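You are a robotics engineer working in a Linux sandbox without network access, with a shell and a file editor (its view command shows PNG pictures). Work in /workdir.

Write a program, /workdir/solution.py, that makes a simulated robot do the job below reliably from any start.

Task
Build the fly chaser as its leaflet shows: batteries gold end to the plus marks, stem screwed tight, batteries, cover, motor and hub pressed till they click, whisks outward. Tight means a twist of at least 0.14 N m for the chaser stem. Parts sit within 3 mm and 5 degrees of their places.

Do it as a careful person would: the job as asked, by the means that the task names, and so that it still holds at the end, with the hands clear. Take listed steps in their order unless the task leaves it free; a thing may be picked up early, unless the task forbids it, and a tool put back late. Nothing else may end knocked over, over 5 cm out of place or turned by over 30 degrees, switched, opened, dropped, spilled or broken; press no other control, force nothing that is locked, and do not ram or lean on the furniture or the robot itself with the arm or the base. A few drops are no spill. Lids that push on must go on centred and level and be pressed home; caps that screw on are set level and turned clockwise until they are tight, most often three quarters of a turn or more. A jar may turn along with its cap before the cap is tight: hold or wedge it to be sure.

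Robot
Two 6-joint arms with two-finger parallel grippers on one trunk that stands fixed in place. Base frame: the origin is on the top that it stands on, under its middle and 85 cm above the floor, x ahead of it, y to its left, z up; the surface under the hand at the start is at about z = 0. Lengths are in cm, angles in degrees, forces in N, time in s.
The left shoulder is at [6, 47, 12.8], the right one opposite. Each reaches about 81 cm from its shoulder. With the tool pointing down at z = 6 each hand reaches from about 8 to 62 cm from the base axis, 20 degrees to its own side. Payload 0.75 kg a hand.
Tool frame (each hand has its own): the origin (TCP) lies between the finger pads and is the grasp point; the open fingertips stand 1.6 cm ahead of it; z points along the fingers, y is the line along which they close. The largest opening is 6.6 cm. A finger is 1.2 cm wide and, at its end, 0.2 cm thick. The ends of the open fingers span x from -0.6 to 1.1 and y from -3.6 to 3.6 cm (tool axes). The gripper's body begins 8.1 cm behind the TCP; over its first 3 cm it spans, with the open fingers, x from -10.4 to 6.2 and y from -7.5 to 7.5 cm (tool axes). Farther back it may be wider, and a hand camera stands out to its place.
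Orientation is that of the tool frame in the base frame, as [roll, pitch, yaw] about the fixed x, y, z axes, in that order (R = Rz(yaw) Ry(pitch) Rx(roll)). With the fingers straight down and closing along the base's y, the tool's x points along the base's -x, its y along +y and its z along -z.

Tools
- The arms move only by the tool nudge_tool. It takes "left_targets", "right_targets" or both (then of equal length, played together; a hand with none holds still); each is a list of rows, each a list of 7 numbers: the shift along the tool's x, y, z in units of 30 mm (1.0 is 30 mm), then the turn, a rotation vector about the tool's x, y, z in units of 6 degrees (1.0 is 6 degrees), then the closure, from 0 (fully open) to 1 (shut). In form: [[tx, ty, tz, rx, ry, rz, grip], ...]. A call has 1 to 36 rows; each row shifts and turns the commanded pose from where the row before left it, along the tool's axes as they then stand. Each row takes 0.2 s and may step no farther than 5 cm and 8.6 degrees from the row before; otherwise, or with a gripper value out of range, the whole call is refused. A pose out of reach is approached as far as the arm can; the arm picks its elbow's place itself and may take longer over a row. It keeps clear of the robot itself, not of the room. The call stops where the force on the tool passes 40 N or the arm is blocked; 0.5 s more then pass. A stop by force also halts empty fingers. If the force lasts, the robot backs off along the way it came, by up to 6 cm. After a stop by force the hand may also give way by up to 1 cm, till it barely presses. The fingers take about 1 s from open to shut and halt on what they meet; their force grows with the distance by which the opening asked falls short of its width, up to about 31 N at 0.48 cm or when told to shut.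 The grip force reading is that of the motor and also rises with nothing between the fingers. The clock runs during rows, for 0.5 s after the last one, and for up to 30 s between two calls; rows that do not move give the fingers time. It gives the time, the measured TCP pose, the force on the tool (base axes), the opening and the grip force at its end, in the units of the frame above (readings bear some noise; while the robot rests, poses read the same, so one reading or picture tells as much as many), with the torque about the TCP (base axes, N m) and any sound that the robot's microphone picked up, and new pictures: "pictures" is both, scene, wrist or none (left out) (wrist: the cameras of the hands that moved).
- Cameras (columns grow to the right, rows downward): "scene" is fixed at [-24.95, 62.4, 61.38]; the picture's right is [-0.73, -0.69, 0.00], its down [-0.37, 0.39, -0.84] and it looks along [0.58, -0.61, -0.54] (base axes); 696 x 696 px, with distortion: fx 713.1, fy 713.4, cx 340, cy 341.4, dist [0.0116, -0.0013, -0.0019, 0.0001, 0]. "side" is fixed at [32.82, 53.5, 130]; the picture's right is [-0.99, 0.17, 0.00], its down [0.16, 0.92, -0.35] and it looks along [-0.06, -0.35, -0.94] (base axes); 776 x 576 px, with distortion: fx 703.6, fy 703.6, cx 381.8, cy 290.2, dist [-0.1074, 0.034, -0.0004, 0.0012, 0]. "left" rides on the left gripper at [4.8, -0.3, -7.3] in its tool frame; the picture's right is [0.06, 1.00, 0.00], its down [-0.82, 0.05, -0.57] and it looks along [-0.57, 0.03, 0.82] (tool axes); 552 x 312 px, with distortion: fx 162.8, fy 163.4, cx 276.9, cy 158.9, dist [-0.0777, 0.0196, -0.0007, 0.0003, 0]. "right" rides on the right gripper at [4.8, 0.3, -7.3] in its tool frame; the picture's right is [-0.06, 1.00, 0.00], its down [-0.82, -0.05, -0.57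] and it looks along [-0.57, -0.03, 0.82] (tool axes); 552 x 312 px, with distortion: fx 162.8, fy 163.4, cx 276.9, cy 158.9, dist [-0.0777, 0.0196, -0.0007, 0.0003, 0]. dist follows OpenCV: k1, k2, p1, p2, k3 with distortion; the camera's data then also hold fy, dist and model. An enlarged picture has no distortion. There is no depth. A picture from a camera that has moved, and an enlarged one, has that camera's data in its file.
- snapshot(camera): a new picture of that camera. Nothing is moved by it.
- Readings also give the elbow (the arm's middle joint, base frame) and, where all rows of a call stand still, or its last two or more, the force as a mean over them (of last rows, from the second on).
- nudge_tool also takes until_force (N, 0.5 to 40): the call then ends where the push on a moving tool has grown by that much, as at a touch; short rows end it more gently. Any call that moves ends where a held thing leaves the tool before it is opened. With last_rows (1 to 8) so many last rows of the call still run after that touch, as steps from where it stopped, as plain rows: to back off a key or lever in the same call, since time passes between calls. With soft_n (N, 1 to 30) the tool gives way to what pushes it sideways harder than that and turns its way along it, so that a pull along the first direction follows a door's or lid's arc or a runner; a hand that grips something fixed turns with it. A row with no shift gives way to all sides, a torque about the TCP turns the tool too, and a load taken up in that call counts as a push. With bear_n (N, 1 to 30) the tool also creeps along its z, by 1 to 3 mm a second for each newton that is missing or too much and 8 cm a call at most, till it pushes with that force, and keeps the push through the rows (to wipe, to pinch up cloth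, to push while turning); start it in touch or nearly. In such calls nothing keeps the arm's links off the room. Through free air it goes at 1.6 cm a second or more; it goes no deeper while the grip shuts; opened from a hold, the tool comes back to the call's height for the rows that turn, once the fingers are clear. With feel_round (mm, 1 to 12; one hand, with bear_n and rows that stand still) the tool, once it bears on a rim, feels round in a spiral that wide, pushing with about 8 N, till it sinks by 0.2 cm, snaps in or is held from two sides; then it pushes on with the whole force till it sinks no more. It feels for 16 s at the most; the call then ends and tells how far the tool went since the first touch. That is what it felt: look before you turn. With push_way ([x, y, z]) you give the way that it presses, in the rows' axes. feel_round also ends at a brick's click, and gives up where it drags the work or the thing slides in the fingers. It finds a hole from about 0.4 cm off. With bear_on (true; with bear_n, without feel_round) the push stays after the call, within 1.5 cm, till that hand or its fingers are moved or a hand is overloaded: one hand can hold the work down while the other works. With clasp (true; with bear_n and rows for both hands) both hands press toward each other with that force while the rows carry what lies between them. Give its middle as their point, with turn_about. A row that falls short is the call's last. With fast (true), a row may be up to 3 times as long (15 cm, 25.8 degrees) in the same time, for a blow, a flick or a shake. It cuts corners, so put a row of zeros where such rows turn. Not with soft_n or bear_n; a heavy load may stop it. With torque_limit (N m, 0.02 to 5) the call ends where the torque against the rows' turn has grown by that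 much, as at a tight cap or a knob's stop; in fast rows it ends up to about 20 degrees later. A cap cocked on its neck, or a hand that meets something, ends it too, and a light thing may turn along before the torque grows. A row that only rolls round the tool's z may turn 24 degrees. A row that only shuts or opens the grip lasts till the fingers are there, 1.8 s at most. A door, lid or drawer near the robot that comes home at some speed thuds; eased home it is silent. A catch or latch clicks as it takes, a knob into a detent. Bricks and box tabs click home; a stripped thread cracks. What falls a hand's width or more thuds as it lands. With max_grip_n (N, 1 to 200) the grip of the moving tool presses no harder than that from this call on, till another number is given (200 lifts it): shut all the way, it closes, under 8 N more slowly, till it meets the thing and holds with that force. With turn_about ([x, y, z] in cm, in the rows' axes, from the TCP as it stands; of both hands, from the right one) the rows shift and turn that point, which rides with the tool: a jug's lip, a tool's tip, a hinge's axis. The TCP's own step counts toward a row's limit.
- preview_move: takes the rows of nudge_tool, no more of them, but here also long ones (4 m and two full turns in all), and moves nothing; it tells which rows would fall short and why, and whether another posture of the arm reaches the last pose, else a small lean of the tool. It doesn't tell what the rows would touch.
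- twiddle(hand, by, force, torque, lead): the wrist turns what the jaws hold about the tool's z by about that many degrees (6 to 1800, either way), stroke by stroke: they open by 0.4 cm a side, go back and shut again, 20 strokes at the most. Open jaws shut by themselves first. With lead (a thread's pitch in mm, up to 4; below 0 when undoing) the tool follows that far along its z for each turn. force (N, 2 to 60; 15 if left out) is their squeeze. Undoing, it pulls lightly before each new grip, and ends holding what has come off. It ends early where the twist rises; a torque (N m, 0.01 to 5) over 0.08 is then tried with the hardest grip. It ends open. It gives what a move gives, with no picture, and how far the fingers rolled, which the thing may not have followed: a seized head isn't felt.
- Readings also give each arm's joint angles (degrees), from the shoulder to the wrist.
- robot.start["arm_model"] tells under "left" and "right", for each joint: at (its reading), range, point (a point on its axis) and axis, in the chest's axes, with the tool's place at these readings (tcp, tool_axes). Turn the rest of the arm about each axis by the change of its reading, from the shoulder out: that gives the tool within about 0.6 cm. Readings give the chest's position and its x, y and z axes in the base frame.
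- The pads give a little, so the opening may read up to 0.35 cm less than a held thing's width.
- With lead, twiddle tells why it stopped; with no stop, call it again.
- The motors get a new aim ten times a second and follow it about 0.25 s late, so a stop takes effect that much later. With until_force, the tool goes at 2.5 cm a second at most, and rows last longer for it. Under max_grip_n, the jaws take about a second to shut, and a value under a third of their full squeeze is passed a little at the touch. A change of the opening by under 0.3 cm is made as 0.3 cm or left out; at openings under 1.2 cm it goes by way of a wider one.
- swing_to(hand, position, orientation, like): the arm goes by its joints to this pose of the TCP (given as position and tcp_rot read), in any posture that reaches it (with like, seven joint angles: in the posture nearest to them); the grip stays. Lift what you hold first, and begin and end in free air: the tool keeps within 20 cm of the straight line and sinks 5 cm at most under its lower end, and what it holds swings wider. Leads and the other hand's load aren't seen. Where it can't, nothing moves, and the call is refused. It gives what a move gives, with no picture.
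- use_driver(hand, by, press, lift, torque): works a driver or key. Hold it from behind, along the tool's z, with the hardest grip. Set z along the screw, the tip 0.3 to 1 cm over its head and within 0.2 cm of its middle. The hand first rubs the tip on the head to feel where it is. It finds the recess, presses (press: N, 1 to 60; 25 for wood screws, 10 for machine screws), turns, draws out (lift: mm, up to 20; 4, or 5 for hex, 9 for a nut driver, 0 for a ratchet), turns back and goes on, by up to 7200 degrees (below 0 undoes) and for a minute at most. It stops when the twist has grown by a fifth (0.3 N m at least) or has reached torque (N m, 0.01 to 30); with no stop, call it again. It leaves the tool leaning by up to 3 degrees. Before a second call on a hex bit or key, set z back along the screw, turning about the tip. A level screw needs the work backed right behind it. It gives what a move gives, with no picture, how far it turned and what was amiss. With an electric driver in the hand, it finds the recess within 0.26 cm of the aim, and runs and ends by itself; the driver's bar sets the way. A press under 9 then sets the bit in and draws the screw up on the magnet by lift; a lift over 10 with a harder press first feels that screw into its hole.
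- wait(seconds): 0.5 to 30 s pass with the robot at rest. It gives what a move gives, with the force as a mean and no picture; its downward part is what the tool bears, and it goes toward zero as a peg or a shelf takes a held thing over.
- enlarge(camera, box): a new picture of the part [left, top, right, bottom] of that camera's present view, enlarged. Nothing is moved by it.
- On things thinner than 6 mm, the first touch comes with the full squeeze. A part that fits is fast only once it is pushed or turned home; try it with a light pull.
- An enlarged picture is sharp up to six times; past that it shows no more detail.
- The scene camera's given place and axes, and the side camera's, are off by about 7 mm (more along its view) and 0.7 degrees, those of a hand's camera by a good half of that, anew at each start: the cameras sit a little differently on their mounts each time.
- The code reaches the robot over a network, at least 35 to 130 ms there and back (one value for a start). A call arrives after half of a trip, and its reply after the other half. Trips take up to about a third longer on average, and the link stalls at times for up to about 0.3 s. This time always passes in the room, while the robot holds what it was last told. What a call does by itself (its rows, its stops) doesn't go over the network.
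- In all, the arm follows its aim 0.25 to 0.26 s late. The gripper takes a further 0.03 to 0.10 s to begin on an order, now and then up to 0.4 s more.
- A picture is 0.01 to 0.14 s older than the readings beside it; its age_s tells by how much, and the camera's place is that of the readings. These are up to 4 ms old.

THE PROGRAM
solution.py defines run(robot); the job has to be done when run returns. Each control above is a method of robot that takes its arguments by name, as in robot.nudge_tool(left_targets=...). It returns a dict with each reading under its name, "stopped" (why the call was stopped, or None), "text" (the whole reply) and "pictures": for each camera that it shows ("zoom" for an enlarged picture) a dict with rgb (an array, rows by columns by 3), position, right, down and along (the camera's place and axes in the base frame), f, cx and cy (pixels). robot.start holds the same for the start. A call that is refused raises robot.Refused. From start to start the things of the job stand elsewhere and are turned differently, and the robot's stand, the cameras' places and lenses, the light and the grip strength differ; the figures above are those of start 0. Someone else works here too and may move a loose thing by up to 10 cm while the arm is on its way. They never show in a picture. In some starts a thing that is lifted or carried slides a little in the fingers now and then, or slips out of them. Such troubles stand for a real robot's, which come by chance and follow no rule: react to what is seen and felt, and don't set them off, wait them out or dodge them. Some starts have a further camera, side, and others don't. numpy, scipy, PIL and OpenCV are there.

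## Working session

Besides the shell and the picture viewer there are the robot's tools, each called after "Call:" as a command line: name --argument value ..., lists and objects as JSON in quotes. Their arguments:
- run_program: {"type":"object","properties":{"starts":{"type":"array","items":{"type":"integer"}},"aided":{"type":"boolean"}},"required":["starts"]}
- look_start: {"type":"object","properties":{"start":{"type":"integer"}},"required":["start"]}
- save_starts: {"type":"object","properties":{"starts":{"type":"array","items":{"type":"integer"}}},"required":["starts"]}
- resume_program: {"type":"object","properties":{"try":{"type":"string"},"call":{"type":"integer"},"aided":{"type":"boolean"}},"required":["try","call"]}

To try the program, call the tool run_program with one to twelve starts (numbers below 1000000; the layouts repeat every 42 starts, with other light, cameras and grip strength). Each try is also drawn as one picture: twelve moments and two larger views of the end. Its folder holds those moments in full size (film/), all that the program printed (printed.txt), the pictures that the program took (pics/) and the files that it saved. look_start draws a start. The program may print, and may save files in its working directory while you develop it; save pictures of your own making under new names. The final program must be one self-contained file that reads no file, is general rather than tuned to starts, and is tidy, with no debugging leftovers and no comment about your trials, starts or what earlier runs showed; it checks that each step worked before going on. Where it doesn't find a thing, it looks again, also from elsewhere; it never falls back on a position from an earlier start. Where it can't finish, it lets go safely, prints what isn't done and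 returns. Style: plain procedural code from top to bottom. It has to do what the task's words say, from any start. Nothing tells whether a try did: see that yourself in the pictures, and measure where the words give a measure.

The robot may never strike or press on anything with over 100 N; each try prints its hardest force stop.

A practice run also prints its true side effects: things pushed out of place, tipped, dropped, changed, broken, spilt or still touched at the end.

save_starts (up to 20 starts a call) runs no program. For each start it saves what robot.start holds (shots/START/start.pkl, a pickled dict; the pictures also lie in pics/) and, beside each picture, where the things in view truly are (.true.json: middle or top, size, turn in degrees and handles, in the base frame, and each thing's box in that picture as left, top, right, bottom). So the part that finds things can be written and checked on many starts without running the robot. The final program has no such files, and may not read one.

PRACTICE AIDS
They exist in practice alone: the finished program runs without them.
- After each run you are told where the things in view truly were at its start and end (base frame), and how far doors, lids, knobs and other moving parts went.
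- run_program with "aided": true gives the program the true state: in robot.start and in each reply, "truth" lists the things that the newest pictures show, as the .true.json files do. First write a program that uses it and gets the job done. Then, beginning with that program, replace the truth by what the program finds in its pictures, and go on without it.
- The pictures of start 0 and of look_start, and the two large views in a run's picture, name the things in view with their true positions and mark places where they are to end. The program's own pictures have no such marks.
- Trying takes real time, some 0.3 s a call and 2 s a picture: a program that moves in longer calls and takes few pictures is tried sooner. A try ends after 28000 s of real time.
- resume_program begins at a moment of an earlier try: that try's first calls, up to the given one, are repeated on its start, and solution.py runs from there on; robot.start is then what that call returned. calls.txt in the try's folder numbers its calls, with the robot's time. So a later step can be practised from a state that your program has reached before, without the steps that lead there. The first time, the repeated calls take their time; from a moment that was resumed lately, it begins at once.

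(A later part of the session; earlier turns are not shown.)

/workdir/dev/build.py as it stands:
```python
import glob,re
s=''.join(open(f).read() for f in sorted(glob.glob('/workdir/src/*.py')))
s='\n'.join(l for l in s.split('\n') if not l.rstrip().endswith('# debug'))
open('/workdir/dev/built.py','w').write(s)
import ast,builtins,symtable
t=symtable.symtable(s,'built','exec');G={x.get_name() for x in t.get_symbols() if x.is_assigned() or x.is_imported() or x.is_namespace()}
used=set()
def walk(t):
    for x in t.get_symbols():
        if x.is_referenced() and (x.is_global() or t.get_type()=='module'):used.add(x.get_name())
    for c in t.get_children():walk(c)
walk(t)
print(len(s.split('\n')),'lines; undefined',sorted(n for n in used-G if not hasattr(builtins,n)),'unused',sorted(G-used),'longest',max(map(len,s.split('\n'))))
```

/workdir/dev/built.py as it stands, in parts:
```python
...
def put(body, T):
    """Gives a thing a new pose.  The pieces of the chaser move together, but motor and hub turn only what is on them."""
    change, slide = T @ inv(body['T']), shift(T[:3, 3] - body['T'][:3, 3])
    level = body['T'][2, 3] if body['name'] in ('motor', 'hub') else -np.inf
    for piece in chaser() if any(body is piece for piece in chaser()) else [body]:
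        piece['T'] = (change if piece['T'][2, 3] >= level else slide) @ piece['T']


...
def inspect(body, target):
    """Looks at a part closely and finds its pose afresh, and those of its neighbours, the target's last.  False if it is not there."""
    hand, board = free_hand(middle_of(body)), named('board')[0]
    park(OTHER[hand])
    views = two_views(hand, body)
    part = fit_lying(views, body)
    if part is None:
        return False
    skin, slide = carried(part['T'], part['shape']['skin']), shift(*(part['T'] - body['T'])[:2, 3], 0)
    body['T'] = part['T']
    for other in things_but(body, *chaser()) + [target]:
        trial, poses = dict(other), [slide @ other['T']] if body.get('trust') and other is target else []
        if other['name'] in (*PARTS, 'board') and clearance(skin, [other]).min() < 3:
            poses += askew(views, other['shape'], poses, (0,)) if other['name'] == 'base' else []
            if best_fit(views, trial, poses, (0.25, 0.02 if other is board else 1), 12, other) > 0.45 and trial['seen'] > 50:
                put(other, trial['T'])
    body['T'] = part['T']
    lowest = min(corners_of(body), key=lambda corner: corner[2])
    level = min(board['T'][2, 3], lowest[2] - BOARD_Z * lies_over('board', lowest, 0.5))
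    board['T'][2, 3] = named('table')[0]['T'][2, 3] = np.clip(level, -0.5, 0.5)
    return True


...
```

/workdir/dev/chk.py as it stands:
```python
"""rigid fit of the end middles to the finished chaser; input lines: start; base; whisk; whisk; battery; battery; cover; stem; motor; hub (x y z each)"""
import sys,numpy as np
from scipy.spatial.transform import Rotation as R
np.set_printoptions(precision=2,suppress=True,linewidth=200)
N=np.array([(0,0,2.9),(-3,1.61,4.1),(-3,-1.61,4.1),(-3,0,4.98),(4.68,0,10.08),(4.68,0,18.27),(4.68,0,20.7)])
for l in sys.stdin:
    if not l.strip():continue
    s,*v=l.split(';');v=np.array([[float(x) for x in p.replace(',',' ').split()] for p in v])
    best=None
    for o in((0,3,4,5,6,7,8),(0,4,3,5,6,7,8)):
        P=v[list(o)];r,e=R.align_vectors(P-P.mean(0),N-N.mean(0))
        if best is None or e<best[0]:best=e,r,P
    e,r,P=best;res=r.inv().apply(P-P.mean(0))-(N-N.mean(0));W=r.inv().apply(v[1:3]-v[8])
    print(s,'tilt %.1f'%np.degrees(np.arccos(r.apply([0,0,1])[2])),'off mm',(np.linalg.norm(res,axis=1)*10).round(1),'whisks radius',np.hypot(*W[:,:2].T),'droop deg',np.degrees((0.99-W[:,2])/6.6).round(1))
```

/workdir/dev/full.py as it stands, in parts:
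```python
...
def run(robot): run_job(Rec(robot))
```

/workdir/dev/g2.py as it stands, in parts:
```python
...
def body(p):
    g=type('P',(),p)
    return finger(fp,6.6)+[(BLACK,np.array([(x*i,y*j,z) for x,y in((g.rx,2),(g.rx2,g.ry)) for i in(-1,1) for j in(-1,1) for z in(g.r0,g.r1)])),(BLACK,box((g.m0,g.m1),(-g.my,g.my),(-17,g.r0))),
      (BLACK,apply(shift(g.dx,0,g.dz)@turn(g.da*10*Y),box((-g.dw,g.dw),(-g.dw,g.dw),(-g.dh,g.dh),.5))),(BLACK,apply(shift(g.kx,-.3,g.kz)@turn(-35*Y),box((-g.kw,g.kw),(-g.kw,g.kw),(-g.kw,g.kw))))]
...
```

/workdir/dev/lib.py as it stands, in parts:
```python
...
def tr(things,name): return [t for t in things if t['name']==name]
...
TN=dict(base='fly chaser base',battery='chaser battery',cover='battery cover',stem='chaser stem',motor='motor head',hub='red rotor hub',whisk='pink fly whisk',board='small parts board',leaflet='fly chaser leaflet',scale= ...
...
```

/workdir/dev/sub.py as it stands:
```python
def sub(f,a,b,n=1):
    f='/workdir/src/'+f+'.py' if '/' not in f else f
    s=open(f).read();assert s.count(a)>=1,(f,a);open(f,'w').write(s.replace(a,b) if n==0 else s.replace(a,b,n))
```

Call:
run_program --starts '[5049,5103,5158,5210,5252,5311,5357,5404]' --aided true

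```text
start 5049: the program ran to its end; ended at 1276 s after 1155 calls; force stops 0; side effects: none; picture: runs/071_start5049/film.png
truly, at the start (base frame, cm): fly chaser base middle [22.2, 8.1, 2.9], turned -61.0 degrees; pink fly whisk middle [32.7, 27.2, 2.4], turned -90.0 degrees; pink fly whisk middle [44.3, 27.9, 1.8], turned -118.0 degrees; chaser battery middle [19.7, 37.8, 0.7], turned 71.0 degrees; chaser battery middle [36.9, 31.3, 1.5], turned 104.0 degrees; battery cover middle [23.6, -9.1, 2.8], turned 150.0 degrees; chaser stem middle [38.5, -9.1, 7.5], turned 90.0 degrees; motor head middle [40.5, -18.9, 2.4], turned -180.0 degrees; red rotor hub middle [34.5, -20.4, 1.6], turned -19.0 degrees; market dial scale pan middle [57.0, 27.2, 20.3], slid to 0.0 (shut 0.0, open 1.6); small parts board middle [32.9, 5.9, 1.6], turned -90.0 degrees; market dial scale middle [56.7, 27.2, 8.5], turned -89.0 degrees; label printer print button middle [51.0, 44.5, 7.8], slid to -0.0 (shut 0.0, open 0.2); fly chaser leaflet middle [57.3, -4.4, 13.3], turned -89.0 degrees; cookie can lid middle [26.5, 43.5, 0.2], turned 90.0 degrees; label printer roll cover middle [58.3, 47.0, 10.4], turned to -0.0 degrees (shut 0.0, open 100.0)
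truly, at the end (base frame, cm): fly chaser base middle [22.2, 8.5, 2.9], turned -61.0 degrees; pink fly whisk middle [22.0, -3.9, 21.4], turned -106.0 degrees; pink fly whisk middle [26.7, 12.8, 21.4], turned 74.0 degrees; chaser battery middle [22.2, 11.8, 4.1], turned -61.0 degrees; chaser battery middle [19.3, 10.3, 4.1], turned -61.0 degrees; battery cover middle [20.7, 11.1, 5.0], turned -61.0 degrees; chaser stem middle [24.4, 4.4, 10.1], turned -9.0 degrees; motor head middle [24.4, 4.4, 18.3], turned -65.0 degrees; red rotor hub middle [24.4, 4.4, 20.7], turned 74.0 degrees; cookie can lid middle [26.5, 43.5, 0.2], turned 90.0 degrees; order card middle [28.0, -32.0, 0.0], turned -90.0 degrees; empty cookie can middle [27.0, 54.0, 5.0], turned 90.0 degrees; wafer rolls bag middle [32.0, -48.9, 1.3]; cookie can lid middle [27.0, 65.0, 10.2], turned 90.0 degrees; label printer print button middle [51.0, 44.5, 7.8], slid to -0.0 (shut 0.0, open 0.2); impulse bag sealer press arm middle [55.0, -41.4, 13.2], turned to -24.0 degrees (shut -24.0, open 0.0)
truly, parts that move: market dial scale pan slides from 0 (shut) to 16 (open) mm: 0 at the start, 0 to 0 on the way, -0 at the end; label printer print button slides from 0 (shut) to 2 (open) mm: -0 at the start, -0 to -0 on the way, -0 at the end; label printer roll cover turns from 0 (shut) to 100 (open) degrees: -0 at the start, -0 to -0 on the way, -0 at the end; impulse bag sealer press arm turns from -24 (shut) to 0 (open) degrees: -24 at the start, -24 to -24 on the way, -24 at the end; impulse bag sealer film dial turns from 0 (shut) to 90 (open) degrees: 0 at the start, 0 to 0 on the way, 0 at the end
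motor: the motor is not where it should be
whisk: the whisk has slid in the fingers
whisk: the whisk has slid in the fingers

start 5103: the program ran to its end; ended at 1263 s after 1138 calls; force stops 2, the hardest at 41 N; side effects: none; picture: runs/071_start5103/film.png
truly, at the start (base frame, cm): fly chaser base middle [22.3, 16.8, 2.9], turned 123.0 degrees; pink fly whisk middle [31.5, 34.1, 2.4], turned -102.0 degrees; pink fly whisk middle [45.9, 40.4, 1.2], turned -95.0 degrees; chaser battery middle [34.5, 52.5, 0.7], turned -32.0 degrees; chaser battery middle [14.8, 31.3, 0.7], turned 105.0 degrees; battery cover middle [26.0, 1.9, 2.8], turned 81.0 degrees; chaser stem middle [37.7, 1.0, 7.5], turned 90.0 degrees; motor head middle [41.9, -2.7, 2.4], turned 121.0 degrees; red rotor hub middle [29.5, -6.6, 1.6], turned -179.0 degrees; impulse bag sealer film dial middle [49.9, -49.5, 5.6], turned to 0.0 degrees (shut 0.0, open 90.0); wafer rolls bag middle [31.9, -38.9, 1.3]; impulse bag sealer press arm middle [55.0, -31.4, 13.2], turned to -24.0 degrees (shut -24.0, open 0.0); impulse bag sealer middle [50.0, -35.0, 4.3], turned -90.0 degrees; ribbon reel middle [47.0, -65.0, 1.1], turned 90.0 degrees; market dial scale pan middle [55.2, 40.2, 20.3], slid to 0.0 (shut 0.0, open 1.6); order card middle [28.0, -22.0, 0.0], turned -90.0 degrees
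truly, at the end (base frame, cm): fly chaser base middle [22.2, 16.8, 2.9], turned 121.0 degrees; pink fly whisk middle [22.5, 12.5, 21.4], turned -72.0 degrees; pink fly whisk middle [17.1, 29.0, 21.5], turned 108.0 degrees; chaser battery middle [22.3, 13.4, 4.1], turned 121.0 degrees; chaser battery middle [25.1, 15.1, 4.1], turned 121.0 degrees; battery cover middle [23.7, 14.3, 5.0], turned -59.0 degrees; chaser stem middle [19.8, 20.8, 10.1], turned -65.0 degrees; motor head middle [19.8, 20.7, 18.3], turned -113.0 degrees; red rotor hub middle [19.8, 20.7, 20.7], turned 108.0 degrees; wafer rolls bag middle [31.9, -38.9, 1.3]; market dial scale pan middle [55.3, 40.5, 20.3], slid to -0.0 (shut 0.0, open 1.6); cookie can lid middle [26.5, 53.5, 0.2], turned 90.0 degrees; order card middle [28.0, -22.0, 0.0], turned -90.0 degrees; impulse bag sealer press arm middle [55.0, -31.4, 13.2], turned to -24.0 degrees (shut -24.0, open 0.0); empty cookie can middle [27.0, 64.0, 5.0], turned 90.0 degrees; small parts board middle [32.2, 16.0, 1.6], turned -90.0 degrees
truly, parts that move: impulse bag sealer film dial turns from 0 (shut) to 90 (open) degrees: 0 at the start, 0 to 0 on the way, 0 at the end; impulse bag sealer press arm turns from -24 (shut) to 0 (open) degrees: -24 at the start, -24 to -24 on the way, -24 at the end; market dial scale pan slides from 0 (shut) to 16 (open) mm: 0 at the start, 0 to 0 on the way, -0 at the end; label printer print button slides from 0 (shut) to 2 (open) mm: -0 at the start, -0 to -0 on the way, -0 at the end; label printer roll cover turns from 0 (shut) to 100 (open) degrees: -0 at the start, -0 to -0 on the way, -0 at the end
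whisk: the whisk is not where it was seen

start 5158: the program ran to its end; ended at 1257 s after 1104 calls; force stops 0; side effects: none; picture: runs/071_start5158/film.png
truly, at the start (base frame, cm): fly chaser base middle [16.3, -1.0, 2.7], turned -172.0 degrees; pink fly whisk middle [30.0, 36.1, 0.8], turned 71.0 degrees; pink fly whisk middle [36.7, 21.7, 1.2], turned -87.0 degrees; chaser battery middle [22.1, 39.0, 0.7], turned -166.0 degrees; chaser battery middle [21.4, 27.9, 1.5], turned -154.0 degrees; battery cover middle [29.1, -18.1, 2.8], turned 41.0 degrees; chaser stem middle [32.7, -9.0, 7.5], turned 90.0 degrees; motor head middle [37.2, -16.8, 2.4], turned 172.0 degrees; red rotor hub middle [14.6, -17.2, 1.3], turned 54.0 degrees; market dial scale pan middle [50.8, 28.0, 20.3], slid to 0.0 (shut 0.0, open 1.6); market dial scale middle [50.4, 27.9, 8.5], turned -79.0 degrees; label printer print button middle [46.0, 44.5, 7.8], slid to -0.0 (shut 0.0, open 0.2); fly chaser leaflet middle [53.0, -4.5, 13.3], turned -90.0 degrees; label printer roll cover middle [53.3, 47.0, 10.4], turned to -0.0 degrees (shut 0.0, open 100.0); label printer middle [48.2, 47.0, 5.1], turned -90.0 degrees; cookie can lid middle [21.4, 43.8, 0.2], turned 89.0 degrees
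truly, at the end (base frame, cm): fly chaser base middle [15.2, -1.0, 2.7], turned -172.0 degrees; pink fly whisk middle [10.1, 7.0, 20.9], turned 84.0 degrees; pink fly whisk middle [8.3, -10.3, 20.6], turned -96.0 degrees; chaser battery middle [18.3, -2.1, 4.1], turned -171.0 degrees; chaser battery middle [17.8, 1.0, 4.1], turned -172.0 degrees; battery cover middle [18.0, -0.5, 4.9], turned 9.0 degrees; chaser stem middle [10.1, -1.6, 9.5], turned 133.0 degrees; motor head middle [9.4, -1.6, 17.6], turned -6.0 degrees; red rotor hub middle [9.3, -1.7, 20.1], turned -96.0 degrees; market dial scale pan middle [50.8, 28.0, 20.3], slid to 0.0 (shut 0.0, open 1.6); cookie can lid middle [21.4, 43.9, 0.2], turned 89.0 degrees; impulse bag sealer press arm middle [50.0, -41.4, 13.2], turned to -24.0 degrees (shut -24.0, open 0.0); order card middle [23.0, -32.0, 0.0], turned -90.0 degrees; wafer rolls bag middle [27.0, -48.9, 1.3]; empty cookie can middle [22.0, 54.0, 5.0], turned 90.0 degrees; label printer print button middle [46.0, 44.5, 7.8], slid to -0.0 (shut 0.0, open 0.2)
truly, parts that move: market dial scale pan slides from 0 (shut) to 16 (open) mm: 0 at the start, 0 to 0 on the way, 0 at the end; label printer print button slides from 0 (shut) to 2 (open) mm: -0 at the start, -0 to -0 on the way, -0 at the end; label printer roll cover turns from 0 (shut) to 100 (open) degrees: -0 at the start, -0 to -0 on the way, -0 at the end; impulse bag sealer press arm turns from -24 (shut) to 0 (open) degrees: -24 at the start, -24 to -24 on the way, -24 at the end; impulse bag sealer film dial turns from 0 (shut) to 90 (open) degrees: 0 at the start, 0 to 0 on the way, 0 at the end
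battery: the fingers do not get at the battery
motor: the motor is not where it should be
motor: the motor and the stem do not show as they should

start 5210: the program ran to its end; ended at 1037 s after 939 calls; force stops 0; side effects: none; picture: runs/071_start5210/film.png
truly, at the start (base frame, cm): fly chaser base middle [25.8, 20.7, 2.9], turned -24.0 degrees; pink fly whisk middle [31.5, 37.4, 2.4], turned -89.0 degrees; pink fly whisk middle [38.0, 37.5, 2.4], turned -89.0 degrees; chaser battery middle [22.8, 46.2, 1.5], turned 43.0 degrees; chaser battery middle [22.0, 39.7, 1.5], turned -120.0 degrees; battery cover middle [26.2, 0.4, 2.8], turned -89.0 degrees; chaser stem middle [37.7, 1.2, 7.5], turned 91.0 degrees; motor head middle [43.6, 10.3, 2.4], turned -117.0 degrees; red rotor hub middle [29.4, -7.0, 1.6], turned 36.0 degrees; impulse bag sealer film dial middle [49.9, -49.5, 5.6], turned to 0.0 degrees (shut 0.0, open 90.0); wafer rolls bag middle [31.9, -38.9, 1.3]; impulse bag sealer press arm middle [55.0, -31.4, 13.2], turned to -24.0 degrees (shut -24.0, open 0.0); impulse bag sealer middle [50.0, -35.0, 4.3], turned -90.0 degrees; ribbon reel middle [47.0, -65.0, 1.1], turned 90.0 degrees; market dial scale pan middle [56.8, 38.8, 20.3], slid to 0.0 (shut 0.0, open 1.6); label printer print button middle [51.0, 54.5, 7.8], slid to -0.0 (shut 0.0, open 0.2)
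truly, at the end (base frame, cm): fly chaser base middle [25.8, 20.9, 2.9], turned -23.0 degrees; pink fly whisk middle [35.1, 12.0, 21.4], turned -53.0 degrees; pink fly whisk middle [24.8, 26.0, 21.5], turned 126.0 degrees; chaser battery middle [23.6, 23.6, 4.1], turned -23.0 degrees; chaser battery middle [22.4, 20.6, 4.1], turned -22.0 degrees; battery cover middle [23.0, 22.1, 5.0], turned -23.0 degrees; chaser stem middle [30.0, 19.1, 10.1], turned -119.0 degrees; motor head middle [30.0, 19.1, 18.3], turned -144.0 degrees; red rotor hub middle [29.9, 19.0, 20.7], turned 126.0 degrees; wafer rolls bag middle [31.9, -38.9, 1.3]; cookie can lid middle [26.5, 53.5, 0.2], turned 90.0 degrees; order card middle [28.0, -22.0, 0.0], turned -90.0 degrees; market dial scale pan middle [56.8, 38.8, 20.3], slid to 0.0 (shut 0.0, open 1.6); impulse bag sealer press arm middle [55.0, -31.4, 13.2], turned to -24.0 degrees (shut -24.0, open 0.0); small parts board middle [31.8, 16.1, 1.6], turned -89.0 degrees; empty cookie can middle [27.0, 64.0, 5.0], turned 90.0 degrees
truly, parts that move: impulse bag sealer film dial turns from 0 (shut) to 90 (open) degrees: 0 at the start, 0 to 0 on the way, 0 at the end; impulse bag sealer press arm turns from -24 (shut) to 0 (open) degrees: -24 at the start, -24 to -24 on the way, -24 at the end; market dial scale pan slides from 0 (shut) to 16 (open) mm: 0 at the start, 0 to 0 on the way, 0 at the end; label printer print button slides from 0 (shut) to 2 (open) mm: -0 at the start, -0 to -0 on the way, -0 at the end; label printer roll cover turns from 0 (shut) to 100 (open) degrees: -0 at the start, -0 to -0 on the way, -0 at the end

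start 5252: the program ran to its end; ended at 1022 s after 968 calls; force stops 0; side effects: none; picture: runs/071_start5252/film.png
truly, at the start (base frame, cm): fly chaser base middle [25.8, 20.7, 2.9], turned -24.0 degrees; pink fly whisk middle [31.5, 37.4, 2.4], turned -89.0 degrees; pink fly whisk middle [38.0, 37.5, 2.4], turned -89.0 degrees; chaser battery middle [22.8, 46.2, 1.5], turned 43.0 degrees; chaser battery middle [22.0, 39.7, 1.5], turned -120.0 degrees; battery cover middle [26.2, 0.4, 2.8], turned -89.0 degrees; chaser stem middle [37.7, 1.2, 7.5], turned 91.0 degrees; motor head middle [43.6, 10.3, 2.4], turned -117.0 degrees; red rotor hub middle [29.4, -7.0, 1.6], turned 36.0 degrees; impulse bag sealer film dial middle [49.9, -49.5, 5.6], turned to 0.0 degrees (shut 0.0, open 90.0); wafer rolls bag middle [31.9, -38.9, 1.3]; impulse bag sealer press arm middle [55.0, -31.4, 13.2], turned to -24.0 degrees (shut -24.0, open 0.0); impulse bag sealer middle [50.0, -35.0, 4.3], turned -90.0 degrees; ribbon reel middle [47.0, -65.0, 1.1], turned 90.0 degrees; market dial scale pan middle [56.8, 38.8, 20.3], slid to 0.0 (shut 0.0, open 1.6); order card middle [28.0, -22.0, 0.0], turned -90.0 degrees
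truly, at the end (base frame, cm): fly chaser base middle [25.7, 21.0, 2.9], turned -23.0 degrees; pink fly whisk middle [35.2, 12.2, 21.5], turned -52.0 degrees; pink fly whisk middle [24.6, 26.0, 21.4], turned 128.0 degrees; chaser battery middle [23.6, 23.6, 4.1], turned -24.0 degrees; chaser battery middle [22.3, 20.7, 4.2], turned -24.0 degrees; battery cover middle [23.0, 22.1, 5.0], turned -24.0 degrees; chaser stem middle [30.0, 19.1, 10.1], turned -85.0 degrees; motor head middle [29.9, 19.1, 18.3], turned -144.0 degrees; red rotor hub middle [29.9, 19.1, 20.7], turned 128.0 degrees; wafer rolls bag middle [31.9, -38.9, 1.3]; cookie can lid middle [26.5, 53.5, 0.2], turned 90.0 degrees; order card middle [28.0, -22.0, 0.0], turned -90.0 degrees; market dial scale pan middle [56.8, 38.8, 20.3], slid to 0.0 (shut 0.0, open 1.6); impulse bag sealer press arm middle [55.0, -31.4, 13.2], turned to -24.0 degrees (shut -24.0, open 0.0); small parts board middle [31.9, 16.1, 1.6], turned -89.0 degrees; empty cookie can middle [27.0, 64.0, 5.0], turned 90.0 degrees
truly, parts that move: impulse bag sealer film dial turns from 0 (shut) to 90 (open) degrees: 0 at the start, 0 to 0 on the way, 0 at the end; impulse bag sealer press arm turns from -24 (shut) to 0 (open) degrees: -24 at the start, -24 to -24 on the way, -24 at the end; market dial scale pan slides from 0 (shut) to 16 (open) mm: 0 at the start, 0 to 0 on the way, 0 at the end; label printer print button slides from 0 (shut) to 2 (open) mm: -0 at the start, -0 to -0 on the way, -0 at the end; label printer roll cover turns from 0 (shut) to 100 (open) degrees: -0 at the start, -0 to -0 on the way, -0 at the end
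cover: the cover slipped out of the fingers

start 5311: the program ran to its end; ended at 1100 s after 1021 calls; force stops 1, the hardest at 40 N; side effects: none; picture: runs/071_start5311/film.png
truly, at the start (base frame, cm): fly chaser base middle [22.4, 18.9, 2.8], turned -179.0 degrees; pink fly whisk middle [31.2, 41.2, 1.2], turned 99.0 degrees; pink fly whisk middle [34.9, 29.7, 2.4], turned 3.0 degrees; chaser battery middle [18.1, 45.2, 0.7], turned -122.0 degrees; chaser battery middle [21.0, 27.7, 1.5], turned 119.0 degrees; battery cover middle [26.1, -3.1, 2.8], turned -27.0 degrees; chaser stem middle [37.7, -4.0, 7.5], turned 90.0 degrees; motor head middle [40.1, 0.8, 2.4], turned -171.0 degrees; red rotor hub middle [24.8, -18.1, 1.6], turned 27.0 degrees; impulse bag sealer film dial middle [49.9, -54.5, 5.6], turned to 0.0 degrees (shut 0.0, open 90.0); impulse bag sealer press arm middle [55.0, -36.4, 13.2], turned to -24.0 degrees (shut -24.0, open 0.0); wafer rolls bag middle [31.9, -43.9, 1.3]; impulse bag sealer middle [50.0, -40.0, 4.3], turned -90.0 degrees; order card middle [28.0, -27.0, 0.0], turned -90.0 degrees; ribbon reel middle [47.0, -70.0, 1.1], turned 90.0 degrees; impulse bag sealer cord middle [65.6, -65.5, 2.1]
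truly, at the end (base frame, cm): fly chaser base middle [22.4, 19.2, 2.8], turned 178.0 degrees; pink fly whisk middle [21.7, 26.8, 21.3], turned 59.0 degrees; pink fly whisk middle [12.8, 11.9, 21.0], turned -121.0 degrees; chaser battery middle [25.3, 17.5, 4.1], turned 178.0 degrees; chaser battery middle [25.4, 20.7, 4.1], turned 179.0 degrees; battery cover middle [25.4, 19.1, 4.9], turned 178.0 degrees; chaser stem middle [17.6, 19.3, 9.8], turned -91.0 degrees; motor head middle [17.4, 19.3, 18.0], turned 12.0 degrees; red rotor hub middle [17.3, 19.3, 20.4], turned -121.0 degrees; wafer rolls bag middle [31.9, -43.9, 1.3]; cookie can lid middle [26.5, 48.5, 0.2], turned 90.0 degrees; order card middle [28.0, -27.0, 0.0], turned -90.0 degrees; empty cookie can middle [27.0, 59.0, 5.0], turned 90.0 degrees; impulse bag sealer press arm middle [55.0, -36.4, 13.2], turned to -24.0 degrees (shut -24.0, open 0.0); label printer print button middle [51.0, 49.5, 7.8], slid to -0.0 (shut 0.0, open 0.2); cookie can lid middle [27.0, 70.0, 10.2], turned 90.0 degrees
truly, parts that move: impulse bag sealer film dial turns from 0 (shut) to 90 (open) degrees: 0 at the start, 0 to 0 on the way, 0 at the end; impulse bag sealer press arm turns from -24 (shut) to 0 (open) degrees: -24 at the start, -24 to -24 on the way, -24 at the end; label printer print button slides from 0 (shut) to 2 (open) mm: -0 at the start, -0 to -0 on the way, -0 at the end; market dial scale pan slides from 0 (shut) to 16 (open) mm: -0 at the start, -0 to -0 on the way, -0 at the end; label printer roll cover turns from 0 (shut) to 100 (open) degrees: -0 at the start, -0 to -0 on the way, -0 at the end

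start 5357: the program ran to its end; ended at 1079 s after 1018 calls; force stops 0; side effects: none; picture: runs/071_start5357/film.png
truly, at the start (base frame, cm): fly chaser base middle [25.0, 6.2, 2.8], turned -172.0 degrees; pink fly whisk middle [25.2, 20.0, 1.5], turned 171.0 degrees; pink fly whisk middle [43.0, 29.8, 1.5], turned 131.0 degrees; chaser battery middle [41.2, 18.6, 1.5], turned -20.0 degrees; chaser battery middle [19.5, 24.6, 1.3], turned 14.0 degrees; battery cover middle [20.0, -9.3, 2.7], turned 57.0 degrees; chaser stem middle [37.7, -9.0, 7.5], turned 90.0 degrees; motor head middle [39.8, -16.6, 2.4], turned 53.0 degrees; red rotor hub middle [19.9, -25.1, 1.4], turned -164.0 degrees; small parts board middle [32.2, 6.0, 1.6], turned -90.0 degrees; fly chaser leaflet middle [56.3, -4.1, 13.3], turned -88.0 degrees; market dial scale pan middle [62.5, 27.8, 20.3], slid to 0.0 (shut 0.0, open 1.6); order card middle [28.0, -32.0, 0.0], turned -90.0 degrees; cookie can lid middle [26.5, 43.5, 0.2], turned 90.0 degrees; label printer print button middle [51.0, 44.5, 7.8], slid to -0.0 (shut 0.0, open 0.2); market dial scale middle [62.2, 27.7, 8.5], turned -87.0 degrees
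truly, at the end (base frame, cm): fly chaser base middle [24.8, 6.3, 2.8], turned -174.0 degrees; pink fly whisk middle [18.5, -2.8, 21.2], turned -99.0 degrees; pink fly whisk middle [21.2, 14.3, 21.2], turned 81.0 degrees; chaser battery middle [27.6, 8.2, 4.1], turned -174.0 degrees; chaser battery middle [27.9, 5.0, 4.1], turned -173.0 degrees; battery cover middle [27.7, 6.6, 4.9], turned 7.0 degrees; chaser stem middle [20.1, 5.8, 9.9], turned 156.0 degrees; motor head middle [19.9, 5.8, 18.0], turned -149.0 degrees; red rotor hub middle [19.8, 5.8, 20.5], turned 81.0 degrees; cookie can lid middle [26.5, 43.5, 0.2], turned 90.0 degrees; order card middle [28.0, -32.0, 0.0], turned -90.0 degrees; empty cookie can middle [27.0, 54.0, 5.0], turned 90.0 degrees; wafer rolls bag middle [31.9, -48.9, 1.3]; cookie can lid middle [27.0, 65.0, 10.2], turned 90.0 degrees; impulse bag sealer press arm middle [55.0, -41.4, 13.2], turned to -24.0 degrees (shut -24.0, open 0.0); label printer print button middle [51.0, 44.5, 7.8], slid to -0.0 (shut 0.0, open 0.2)
truly, parts that move: market dial scale pan slides from 0 (shut) to 16 (open) mm: 0 at the start, 0 to 0 on the way, 0 at the end; label printer print button slides from 0 (shut) to 2 (open) mm: -0 at the start, -0 to -0 on the way, -0 at the end; impulse bag sealer press arm turns from -24 (shut) to 0 (open) degrees: -24 at the start, -24 to -24 on the way, -24 at the end; label printer roll cover turns from 0 (shut) to 100 (open) degrees: -0 at the start, -0 to -0 on the way, -0 at the end; impulse bag sealer film dial turns from 0 (shut) to 90 (open) degrees: 0 at the start, 0 to 0 on the way, 0 at the end

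start 5404: the program ran to its end; ended at 1083 s after 1027 calls; force stops 0; side effects: none; picture: runs/071_start5404/film.png
truly, at the start (base frame, cm): fly chaser base middle [27.4, 3.6, 2.9], turned -179.0 degrees; pink fly whisk middle [31.7, 27.5, 2.2], turned 76.0 degrees; pink fly whisk middle [38.7, 27.4, 2.4], turned -90.0 degrees; chaser battery middle [50.3, 23.0, 0.7], turned 80.0 degrees; chaser battery middle [22.2, 29.9, 1.5], turned 114.0 degrees; battery cover middle [23.7, -11.0, 2.8], turned -162.0 degrees; chaser stem middle [37.7, -9.0, 7.5], turned 90.0 degrees; motor head middle [46.9, -8.9, 1.6], turned 0.0 degrees; red rotor hub middle [31.3, -24.2, 1.6], turned -163.0 degrees; market dial scale pan middle [59.8, 28.6, 20.3], slid to -0.0 (shut 0.0, open 1.6); small parts board middle [32.2, 6.0, 1.6], turned -90.0 degrees; fly chaser leaflet middle [58.0, -4.5, 13.3], turned -90.0 degrees; market dial scale middle [59.4, 28.5, 8.5], turned -77.0 degrees; label printer print button middle [51.0, 44.5, 7.8], slid to -0.0 (shut 0.0, open 0.2); order card middle [28.0, -32.0, 0.0], turned -90.0 degrees; cookie can lid middle [26.5, 43.5, 0.2], turned 90.0 degrees
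truly, at the end (base frame, cm): fly chaser base middle [27.3, 3.7, 2.9], turned -180.0 degrees; pink fly whisk middle [24.5, -4.8, 21.4], turned -78.0 degrees; pink fly whisk middle [20.8, 12.1, 21.4], turned 102.0 degrees; chaser battery middle [30.3, 2.1, 4.1], turned 179.0 degrees; chaser battery middle [30.3, 5.3, 4.1], turned -179.0 degrees; battery cover middle [30.3, 3.7, 5.0], turned 1.0 degrees; chaser stem middle [22.7, 3.7, 10.1], turned -161.0 degrees; motor head middle [22.7, 3.7, 18.3], turned -38.0 degrees; red rotor hub middle [22.7, 3.7, 20.7], turned 102.0 degrees; cookie can lid middle [26.5, 43.5, 0.2], turned 90.0 degrees; order card middle [28.0, -32.0, 0.0], turned -90.0 degrees; empty cookie can middle [27.0, 54.0, 5.0], turned 90.0 degrees; wafer rolls bag middle [32.0, -48.9, 1.3]; cookie can lid middle [27.0, 65.0, 10.2], turned 90.0 degrees; impulse bag sealer press arm middle [55.0, -41.4, 13.2], turned to -24.0 degrees (shut -24.0, open 0.0); label printer print button middle [51.0, 44.5, 7.8], slid to -0.0 (shut 0.0, open 0.2)
truly, parts that move: market dial scale pan slides from 0 (shut) to 16 (open) mm: -0 at the start, -0 to -0 on the way, -0 at the end; label printer print button slides from 0 (shut) to 2 (open) mm: -0 at the start, -0 to -0 on the way, -0 at the end; impulse bag sealer press arm turns from -24 (shut) to 0 (open) degrees: -24 at the start, -24 to -24 on the way, -24 at the end; label printer roll cover turns from 0 (shut) to 100 (open) degrees: -0 at the start, -0 to -0 on the way, -0 at the end; impulse bag sealer film dial turns from 0 (shut) to 90 (open) degrees: 0 at the start, 0 to 0 on the way, 0 at the end
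battery: no grasp brings the battery to its place
```

```bash
cd /workdir; cat > dev/chk2.py <<'E'
"""like chk.py, from the recorded truth of aided dev runs"""
import sys,subprocess
exec(open('/workdir/dev/lib.py').read())
out=''
for d in sorted(glob.glob('/workdir/runs/'+sys.argv[1]+'*')):
    f=sorted(glob.glob(d+'/rec*.pkl'))[-1];F_=open(f,'rb');L=[]
    while True:
        try:L.append(pickle.load(F_))
        except EOFError:break
    known={}
    for e in L:
        if not isinstance(e[2],str):
            for n in TN:
                t=tr(e[2].get('truth',[]),TN[n])
                if len(t)==(2 if n in('whisk','battery') else 1):known[n]=t
    try:out+=d.split('/')[-1]+';'+';'.join(' '.join(map(str,t['centre'])) for n in('base','whisk','battery','cover','stem','motor','hub') for t in known[n])+'\n'
    except KeyError as e:print(d,'missing',e)
print(subprocess.run(['python3','/workdir/dev/chk.py'],input=out,text=True,capture_output=True).stdout)
E
python3 dev/chk2.py 071; for s in 5049 5158; do echo == $s; grep -B7 TROUBLE runs/071_start$s/log.txt | cut -c1-200; done
```

```text
071_start5049 tilt 0.2 off mm [0.5 0.8 0.3 0.4 0.3 0.1 0.2] whisks radius [8.64 8.71] droop deg [2.7 2.4]
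071_start5103 tilt 0.5 off mm [0.4 0.5 0.3 0.7 0.2 0.3 0.4] whisks radius [8.63 8.73] droop deg [1.9 2.2]
071_start5158 tilt 4.2 off mm [0.5 0.3 0.8 0.7 0.7 0.9 0.6] whisks radius [8.74 8.65] droop deg [2.2 3.6]
071_start5210 tilt 0.6 off mm [0.5 0.3 0.3 0.3 0.3 0.6 0.7] whisks radius [8.72 8.66] droop deg [2.6 1.6]
071_start5252 tilt 0.3 off mm [0.5 0.3 1.  0.7 0.3 0.4 0.5] whisks radius [8.7 8.7] droop deg [1.8 2.3]
071_start5311 tilt 1.4 off mm [0.4 0.7 0.6 0.4 0.5 0.4 0.5] whisks radius [8.71 8.65] droop deg [1.8 2.3]
071_start5357 tilt 1.1 off mm [0.1 0.6 0.5 0.6 0.8 0.8 0.2] whisks radius [8.7  8.62] droop deg [2.2 2.8]
071_start5404 tilt 0.3 off mm [0.1 0.2 0.2 0.3 0.4 0.1 0.3] whisks radius [8.69 8.61] droop deg [2.4 2.6]

== 5049
645 cmp 0.7 0.56 held [ 0.03  0.   -0.04  0.    0.18  0.15] on [-0.05 -0.01 -0.01  0.17  0.2   0.  ]
645 misfit [ 0.02 -0.    0.96] 0.1
651 creep 51:-1,2/0 47:1,2/0 39:1,0/1 34:-1,-1/3 32:-1,0/3 26:1,-1/3 [ 0.02 -0.01 -0.26]
665 lying 0.54
665 motor    m0.54 d[-0.71  0.    0.13] yaw -80 tilt 2/1
665   by stem 0.49 [ 0.31  0.06 -0.49 -0.47 -0.56 -0.01]
665 misfit [ 0.05 -0.02  1.32] 1.39
665 TROUBLE the motor is not where it should be
--
997 hover 0.68 80 [-0.14 -0.1   0.1  -0.64  1.15 -0.13]
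1008 creep 172:2,-2/0 170:1,2/0 152:-3,1/0 134:-3,7/0 111:2,7/1 88:3,1/0 78:1,2/0 54:2,-3/0 31:10,1/0 18:1,0/0 [-0.02 -0.1   0.13]
1009 shut 0.07 33.0
1013 held 0.92 [ 3.3  -0.5  -2.64 -0.07 16.42 -2.99]
1013 carry left handover 23.19
1013 meet 23.19 [-0.28  0.    1.97] [ 0.41  0.   -0.91]
1018 held 0.84 [ 1.07 -0.01 -5.31  0.73 40.63 -0.59]
1018 TROUBLE the whisk has slid in the fingers
1031 chaser 0.74 [-0.31 -0.19 -0.08 -0.47  0.51  0.31]
1033 held 0.84 [-1.38  0.11 -2.33  1.01  7.16  0.51]
1033 carry left handover 24.2
1033 meet 24.2 [-0.55  0.    1.95] [ 0.59  0.   -0.81]
1039 held 0.91 [-0.39 -0.1  -1.02 -0.11 13.21 -0.77]
1048 held 0.88 [ -2.96   0.44  11.68  -0.51 -77.45   2.38]
1048 TROUBLE the whisk has slid in the fingers
== 5158
110 lying 0.74
110 battery  m0.74 d[-0.9   0.18  0.12] yaw 0 tilt 1/11
110   by board 0.61 [ 0.02 -0.09 -0.04 -0.01  0.01 -0.03]
110 misfit [ -6.1  -26.26  -2.35] 17.81
110 plan left direct 18.55 [-0.2   0.22  1.06] [-0.08  0.19 -0.98] 1.44 0.8 
115 hover 0.85 122 [-0.07 -0.05  0.12  0.15 -0.28 -0.05]
128 creep 190:0,-4/0 171:0,-1/0 145:1,5/0 125:1,8/1 105:1,12/1 85:-1,1/1 68:-2,2/0 49:2,2/3 48:1,3/9 47:1,6/13 46:0,7/18 47:0,6/19 [-0.03  0.15 -0.45]
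128 TROUBLE the fingers do not get at the battery
--
662 creep 80:0,-4/0 62:-3,-9/0 33:4,0/0 19:4,-1/0 9:3,0/1 [ 0.04  0.01 -0.05]
665 cmp 0.86 0.62 held [-0.   -0.   -0.01  0.   -0.09  0.02] on [-0.03 -0.   -0.02  0.08  0.01  0.  ]
665 misfit [ 0.   -0.    0.96] 1.3
671 creep 51:-1,-1/0 48:1,-2/1 45:3,-1/2 41:5,-2/3 34:15,-5/3 9:32,-4/4 [ 0.45 -0.03  0.07]
684 lying 0.67
684 motor    m0.67 d[-0.85  0.14 -0.03] yaw -158 tilt 2/3
684 misfit [ 0.81 -0.11  0.21] 1.44
684 TROUBLE the motor is not where it should be
--
706 hover 0.7 111 [-0.08 -0.04  0.27  0.45 -0.46  0.02]
718 creep 174:-12,9/0 157:-9,8/0 153:-9,-1/0 134:1,-1/0 117:3,-2/0 96:6,-1/0 84:6,-4/-1 54:9,1/-1 29:10,4/0 26:1,-3/-1 11:3,-5/-1 [0.04 0.08 0.23]
719 shut 3.22 33.0
722 held 0.81 [ 0.12  0.01 -0.01  0.04  0.39 -0.  ]
722 carry right direct 0.49
725 held 0.75 [ 0.   -0.   -0.    0.09  0.07 -0.  ]
728 cmp 0.74 0.31 held [ 0.01  0.01 -0.   -0.22  0.06 -0.  ] on [-0.77  0.73  0.14  0.08  2.44 -0.02]
728 TROUBLE the motor and the stem do not show as they should
```

```bash
cd /workdir; awk '$1>=684 && $1<=705' runs/071_start5158/log.txt | cut -c1-200; awk '$1>=728 && $1<=860' runs/071_start5158/log.txt | grep -v 'creep\|push'| cut -c1-200;  awk '$1>=985 && $1<=1110' runs/071_start5049/log.txt | grep -v 'creep\|push'| cut -c1-160
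```

```text
684 lying 0.67
684 motor    m0.67 d[-0.85  0.14 -0.03] yaw -158 tilt 2/3
684 misfit [ 0.81 -0.11  0.21] 1.44
684 TROUBLE the motor is not where it should be
693 chaser 0.73 [-0.32  0.11 -0.03  0.01  0.72  0.49]
701 lying 0.64
701 motor    m0.64 d[-0.84  0.16 -0.08] yaw -162 tilt 3/3
701 misfit [ 0.65 -0.07  0.11] 1.87
701 plan right direct 0.79 [-0.1   0.17  2.98] [ 0.04  0.03 -1.  ] 3.4 1.8 
728 cmp 0.74 0.31 held [ 0.01  0.01 -0.   -0.22  0.06 -0.  ] on [-0.77  0.73  0.14  0.08  2.44 -0.02]
728 TROUBLE the motor and the stem do not show as they should
738 chaser 0.65 [-0.34 -0.06  0.18 -0.37 -2.89  1.85]
739 held 0.76 [-0.    0.    0.   -0.04 -0.02  0.  ]
739 carry right direct 1.3
744 held 0.77 [-0.01  0.    0.01  0.02 -0.1  -0.  ]
747 cmp 0.72 0.54 held [ 0.01  0.01 -0.01 -0.14  0.12 -0.  ] on [-0.06 -0.03 -0.07  0.46 -0.63  0.04]
753 cmp 0.78 0.62 held [ 0.01  0.01 -0.   -0.1   0.12 -0.  ] on [ 0.   -0.01 -0.01  0.   -0.   -0.  ]
757 cmp 0.79 0.61 held [ 0.01 -0.01 -0.    0.08  0.07 -0.  ] on [ 0.01 -0.01 -0.01 -0.04 -0.07 -0.  ]
769 cmp 0.81 0.6 held [ 0.01 -0.01  0.01  0.02  0.14 -0.  ] on [ 0.   -0.02 -0.02 -0.01 -0.04  0.  ]
769 misfit [-0.02  0.    0.98] 0.35
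787 lying 0.67
787 motor    m0.67 d[-0.91  0.14 -0.01] yaw -164 tilt 4/5
787   by stem 0.53 [ 0.03  0.01 -0.05 -0.2   1.19 -0.01]
787 misfit [ 0.24 -0.    0.72] 0.84
787 top right 0.63 2.2 [ 0.12  0.05 -0.99]
793 hover 0.76 111 [-0.04 -0.06  0.2   0.69 -1.19  0.03]
823 nudge_tool {'heard': 'snap'}
832 lying 0.67
832 motor    m0.67 d[-0.85  0.19 -0.14] yaw -171 tilt 5/5
832 misfit [ 0.19 -0.04 -0.21] 1.21
832 HOME motor [([9.4, -1.6, 17.6], -6.0, 5)]
832 hub seats [40.24 27.23 19.52 13.94  7.98  9.61 10.66 14.2  21.04 27.15 38.66 43.36]
839 lying 0.82
839 hub      m0.82 d[-0.77  0.15 -0.06] yaw 0 tilt 14/14
839   by board 0.9 [-0.02  0.09 -0.03 -0.    0.    0.01]
839 misfit [ -1.69  16.14 -18.95] 9.25
839 plan right direct 5.35 [0.02 0.   1.91] [ 0.12 -0.17 -0.98] 1.79 1.8 
845 hover 0.92 88 [ 0.    0.03  0.21  0.09  0.   -0.04]
856 shut 1.68 32.8
859 held 0.9 [-0.04  0.   -0.03 -0.09 -0.25 -0.49]
859 carry right direct 2.29
991 lying 0.64
991 whisk    m0.64 d[-0.67  0.1   0.41] yaw -0 tilt 89/90
991   by board 0.78 [-0.05  0.25  0.15 -0.01  0.    0.03]
991 misfit [-32.89  12.16 -19.4 ] 165.39
991 plan left handover 36.5 [13.74 -0.75  1.  ] [ 0.31  0.56 -0.77] 0.18 1.8 
997 hover 0.68 80 [-0.14 -0.1   0.1  -0.64  1.15 -0.13]
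1009 shut 0.07 33.0
1013 held 0.92 [ 3.3  -0.5  -2.64 -0.07 16.42 -2.99]
1013 carry left handover 23.19
1013 meet 23.19 [-0.28  0.    1.97] [ 0.41  0.   -0.91]
1018 held 0.84 [ 1.07 -0.01 -5.31  0.73 40.63 -0.59]
1018 TROUBLE the whisk has slid in the fingers
1031 chaser 0.74 [-0.31 -0.19 -0.08 -0.47  0.51  0.31]
1033 held 0.84 [-1.38  0.11 -2.33  1.01  7.16  0.51]
1033 carry left handover 24.2
1033 meet 24.2 [-0.55  0.    1.95] [ 0.59  0.   -0.81]
1039 held 0.91 [-0.39 -0.1  -1.02 -0.11 13.21 -0.77]
1048 held 0.88 [ -2.96   0.44  11.68  -0.51 -77.45   2.38]
1048 TROUBLE the whisk has slid in the fingers
1059 chaser 0.64 [ 0.23 -0.    0.    0.02 -0.37 -0.1 ]
1061 held 0.94 [ 0.05 -0.03 -0.38 -1.24 -4.62 -0.86]
1061 carry left handover 22.79
1061 meet 22.79 [-0.28  0.    1.97] [ 0.41  0.   -0.91]
1068 held 0.87 [ 0.01  0.01  0.11 -0.   -2.46  0.26]
1077 held 0.76 [-0.11 -0.17  0.51  0.44  7.01 -0.69]
1082 hover 0.82 102 [ 0.01 -0.16  0.01  0.53 -1.25 -0.46]
1082 tight [0.88 0.65 0.54]
1094 shut 1.3 32.8
1100 held 0.87 [-0.07  0.    0.05  0.09 -0.11  0.03]
1100 carry right direct 2.78
1105 held 0.87 [ 0.04  0.   -0.04  0.18  0.08 -0.07]
1108 cmp 0.9 0.83 held [-0.08 -0.    0.13 -0.11  2.89  0.14] on [-0.02 -0.09  0.16  0.7   0.04  0.3 ]
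```

```bash
cd /workdir; cat > /tmp/e1.py <<'E'
exec(open('/workdir/dev/sub.py').read())
sub('j_hold',"""                put(other, trial['T'])
    body['T'] = part['T']
""","""                put(other, trial['T'])
            elif poses and other['name'] != 'base':
                put(other, poses[0])
    body['T'] = part['T']
""")
sub('j_hold','''    """Looks at a part closely and finds its pose afresh, and those of its neighbours, the target's last.  False if it is not there."""
''','''    """Looks at a part closely and finds its pose afresh, and those of its neighbours, the target's last.  False if it is not there.

    What carries a part high up is right under it, even if it does not show."""
''')
E
python3 /tmp/e1.py; python3 dev/build.py; rm -rf /tmp/src_072; cp -r src /tmp/src_072; df -h /workdir | tail -1; du -sh runs
```

```text
2346 lines; undefined [] unused ['clear_of_hand', 'run'] longest 148
/dev/vda        252G   20G   62G  24% /
18G	runs
```

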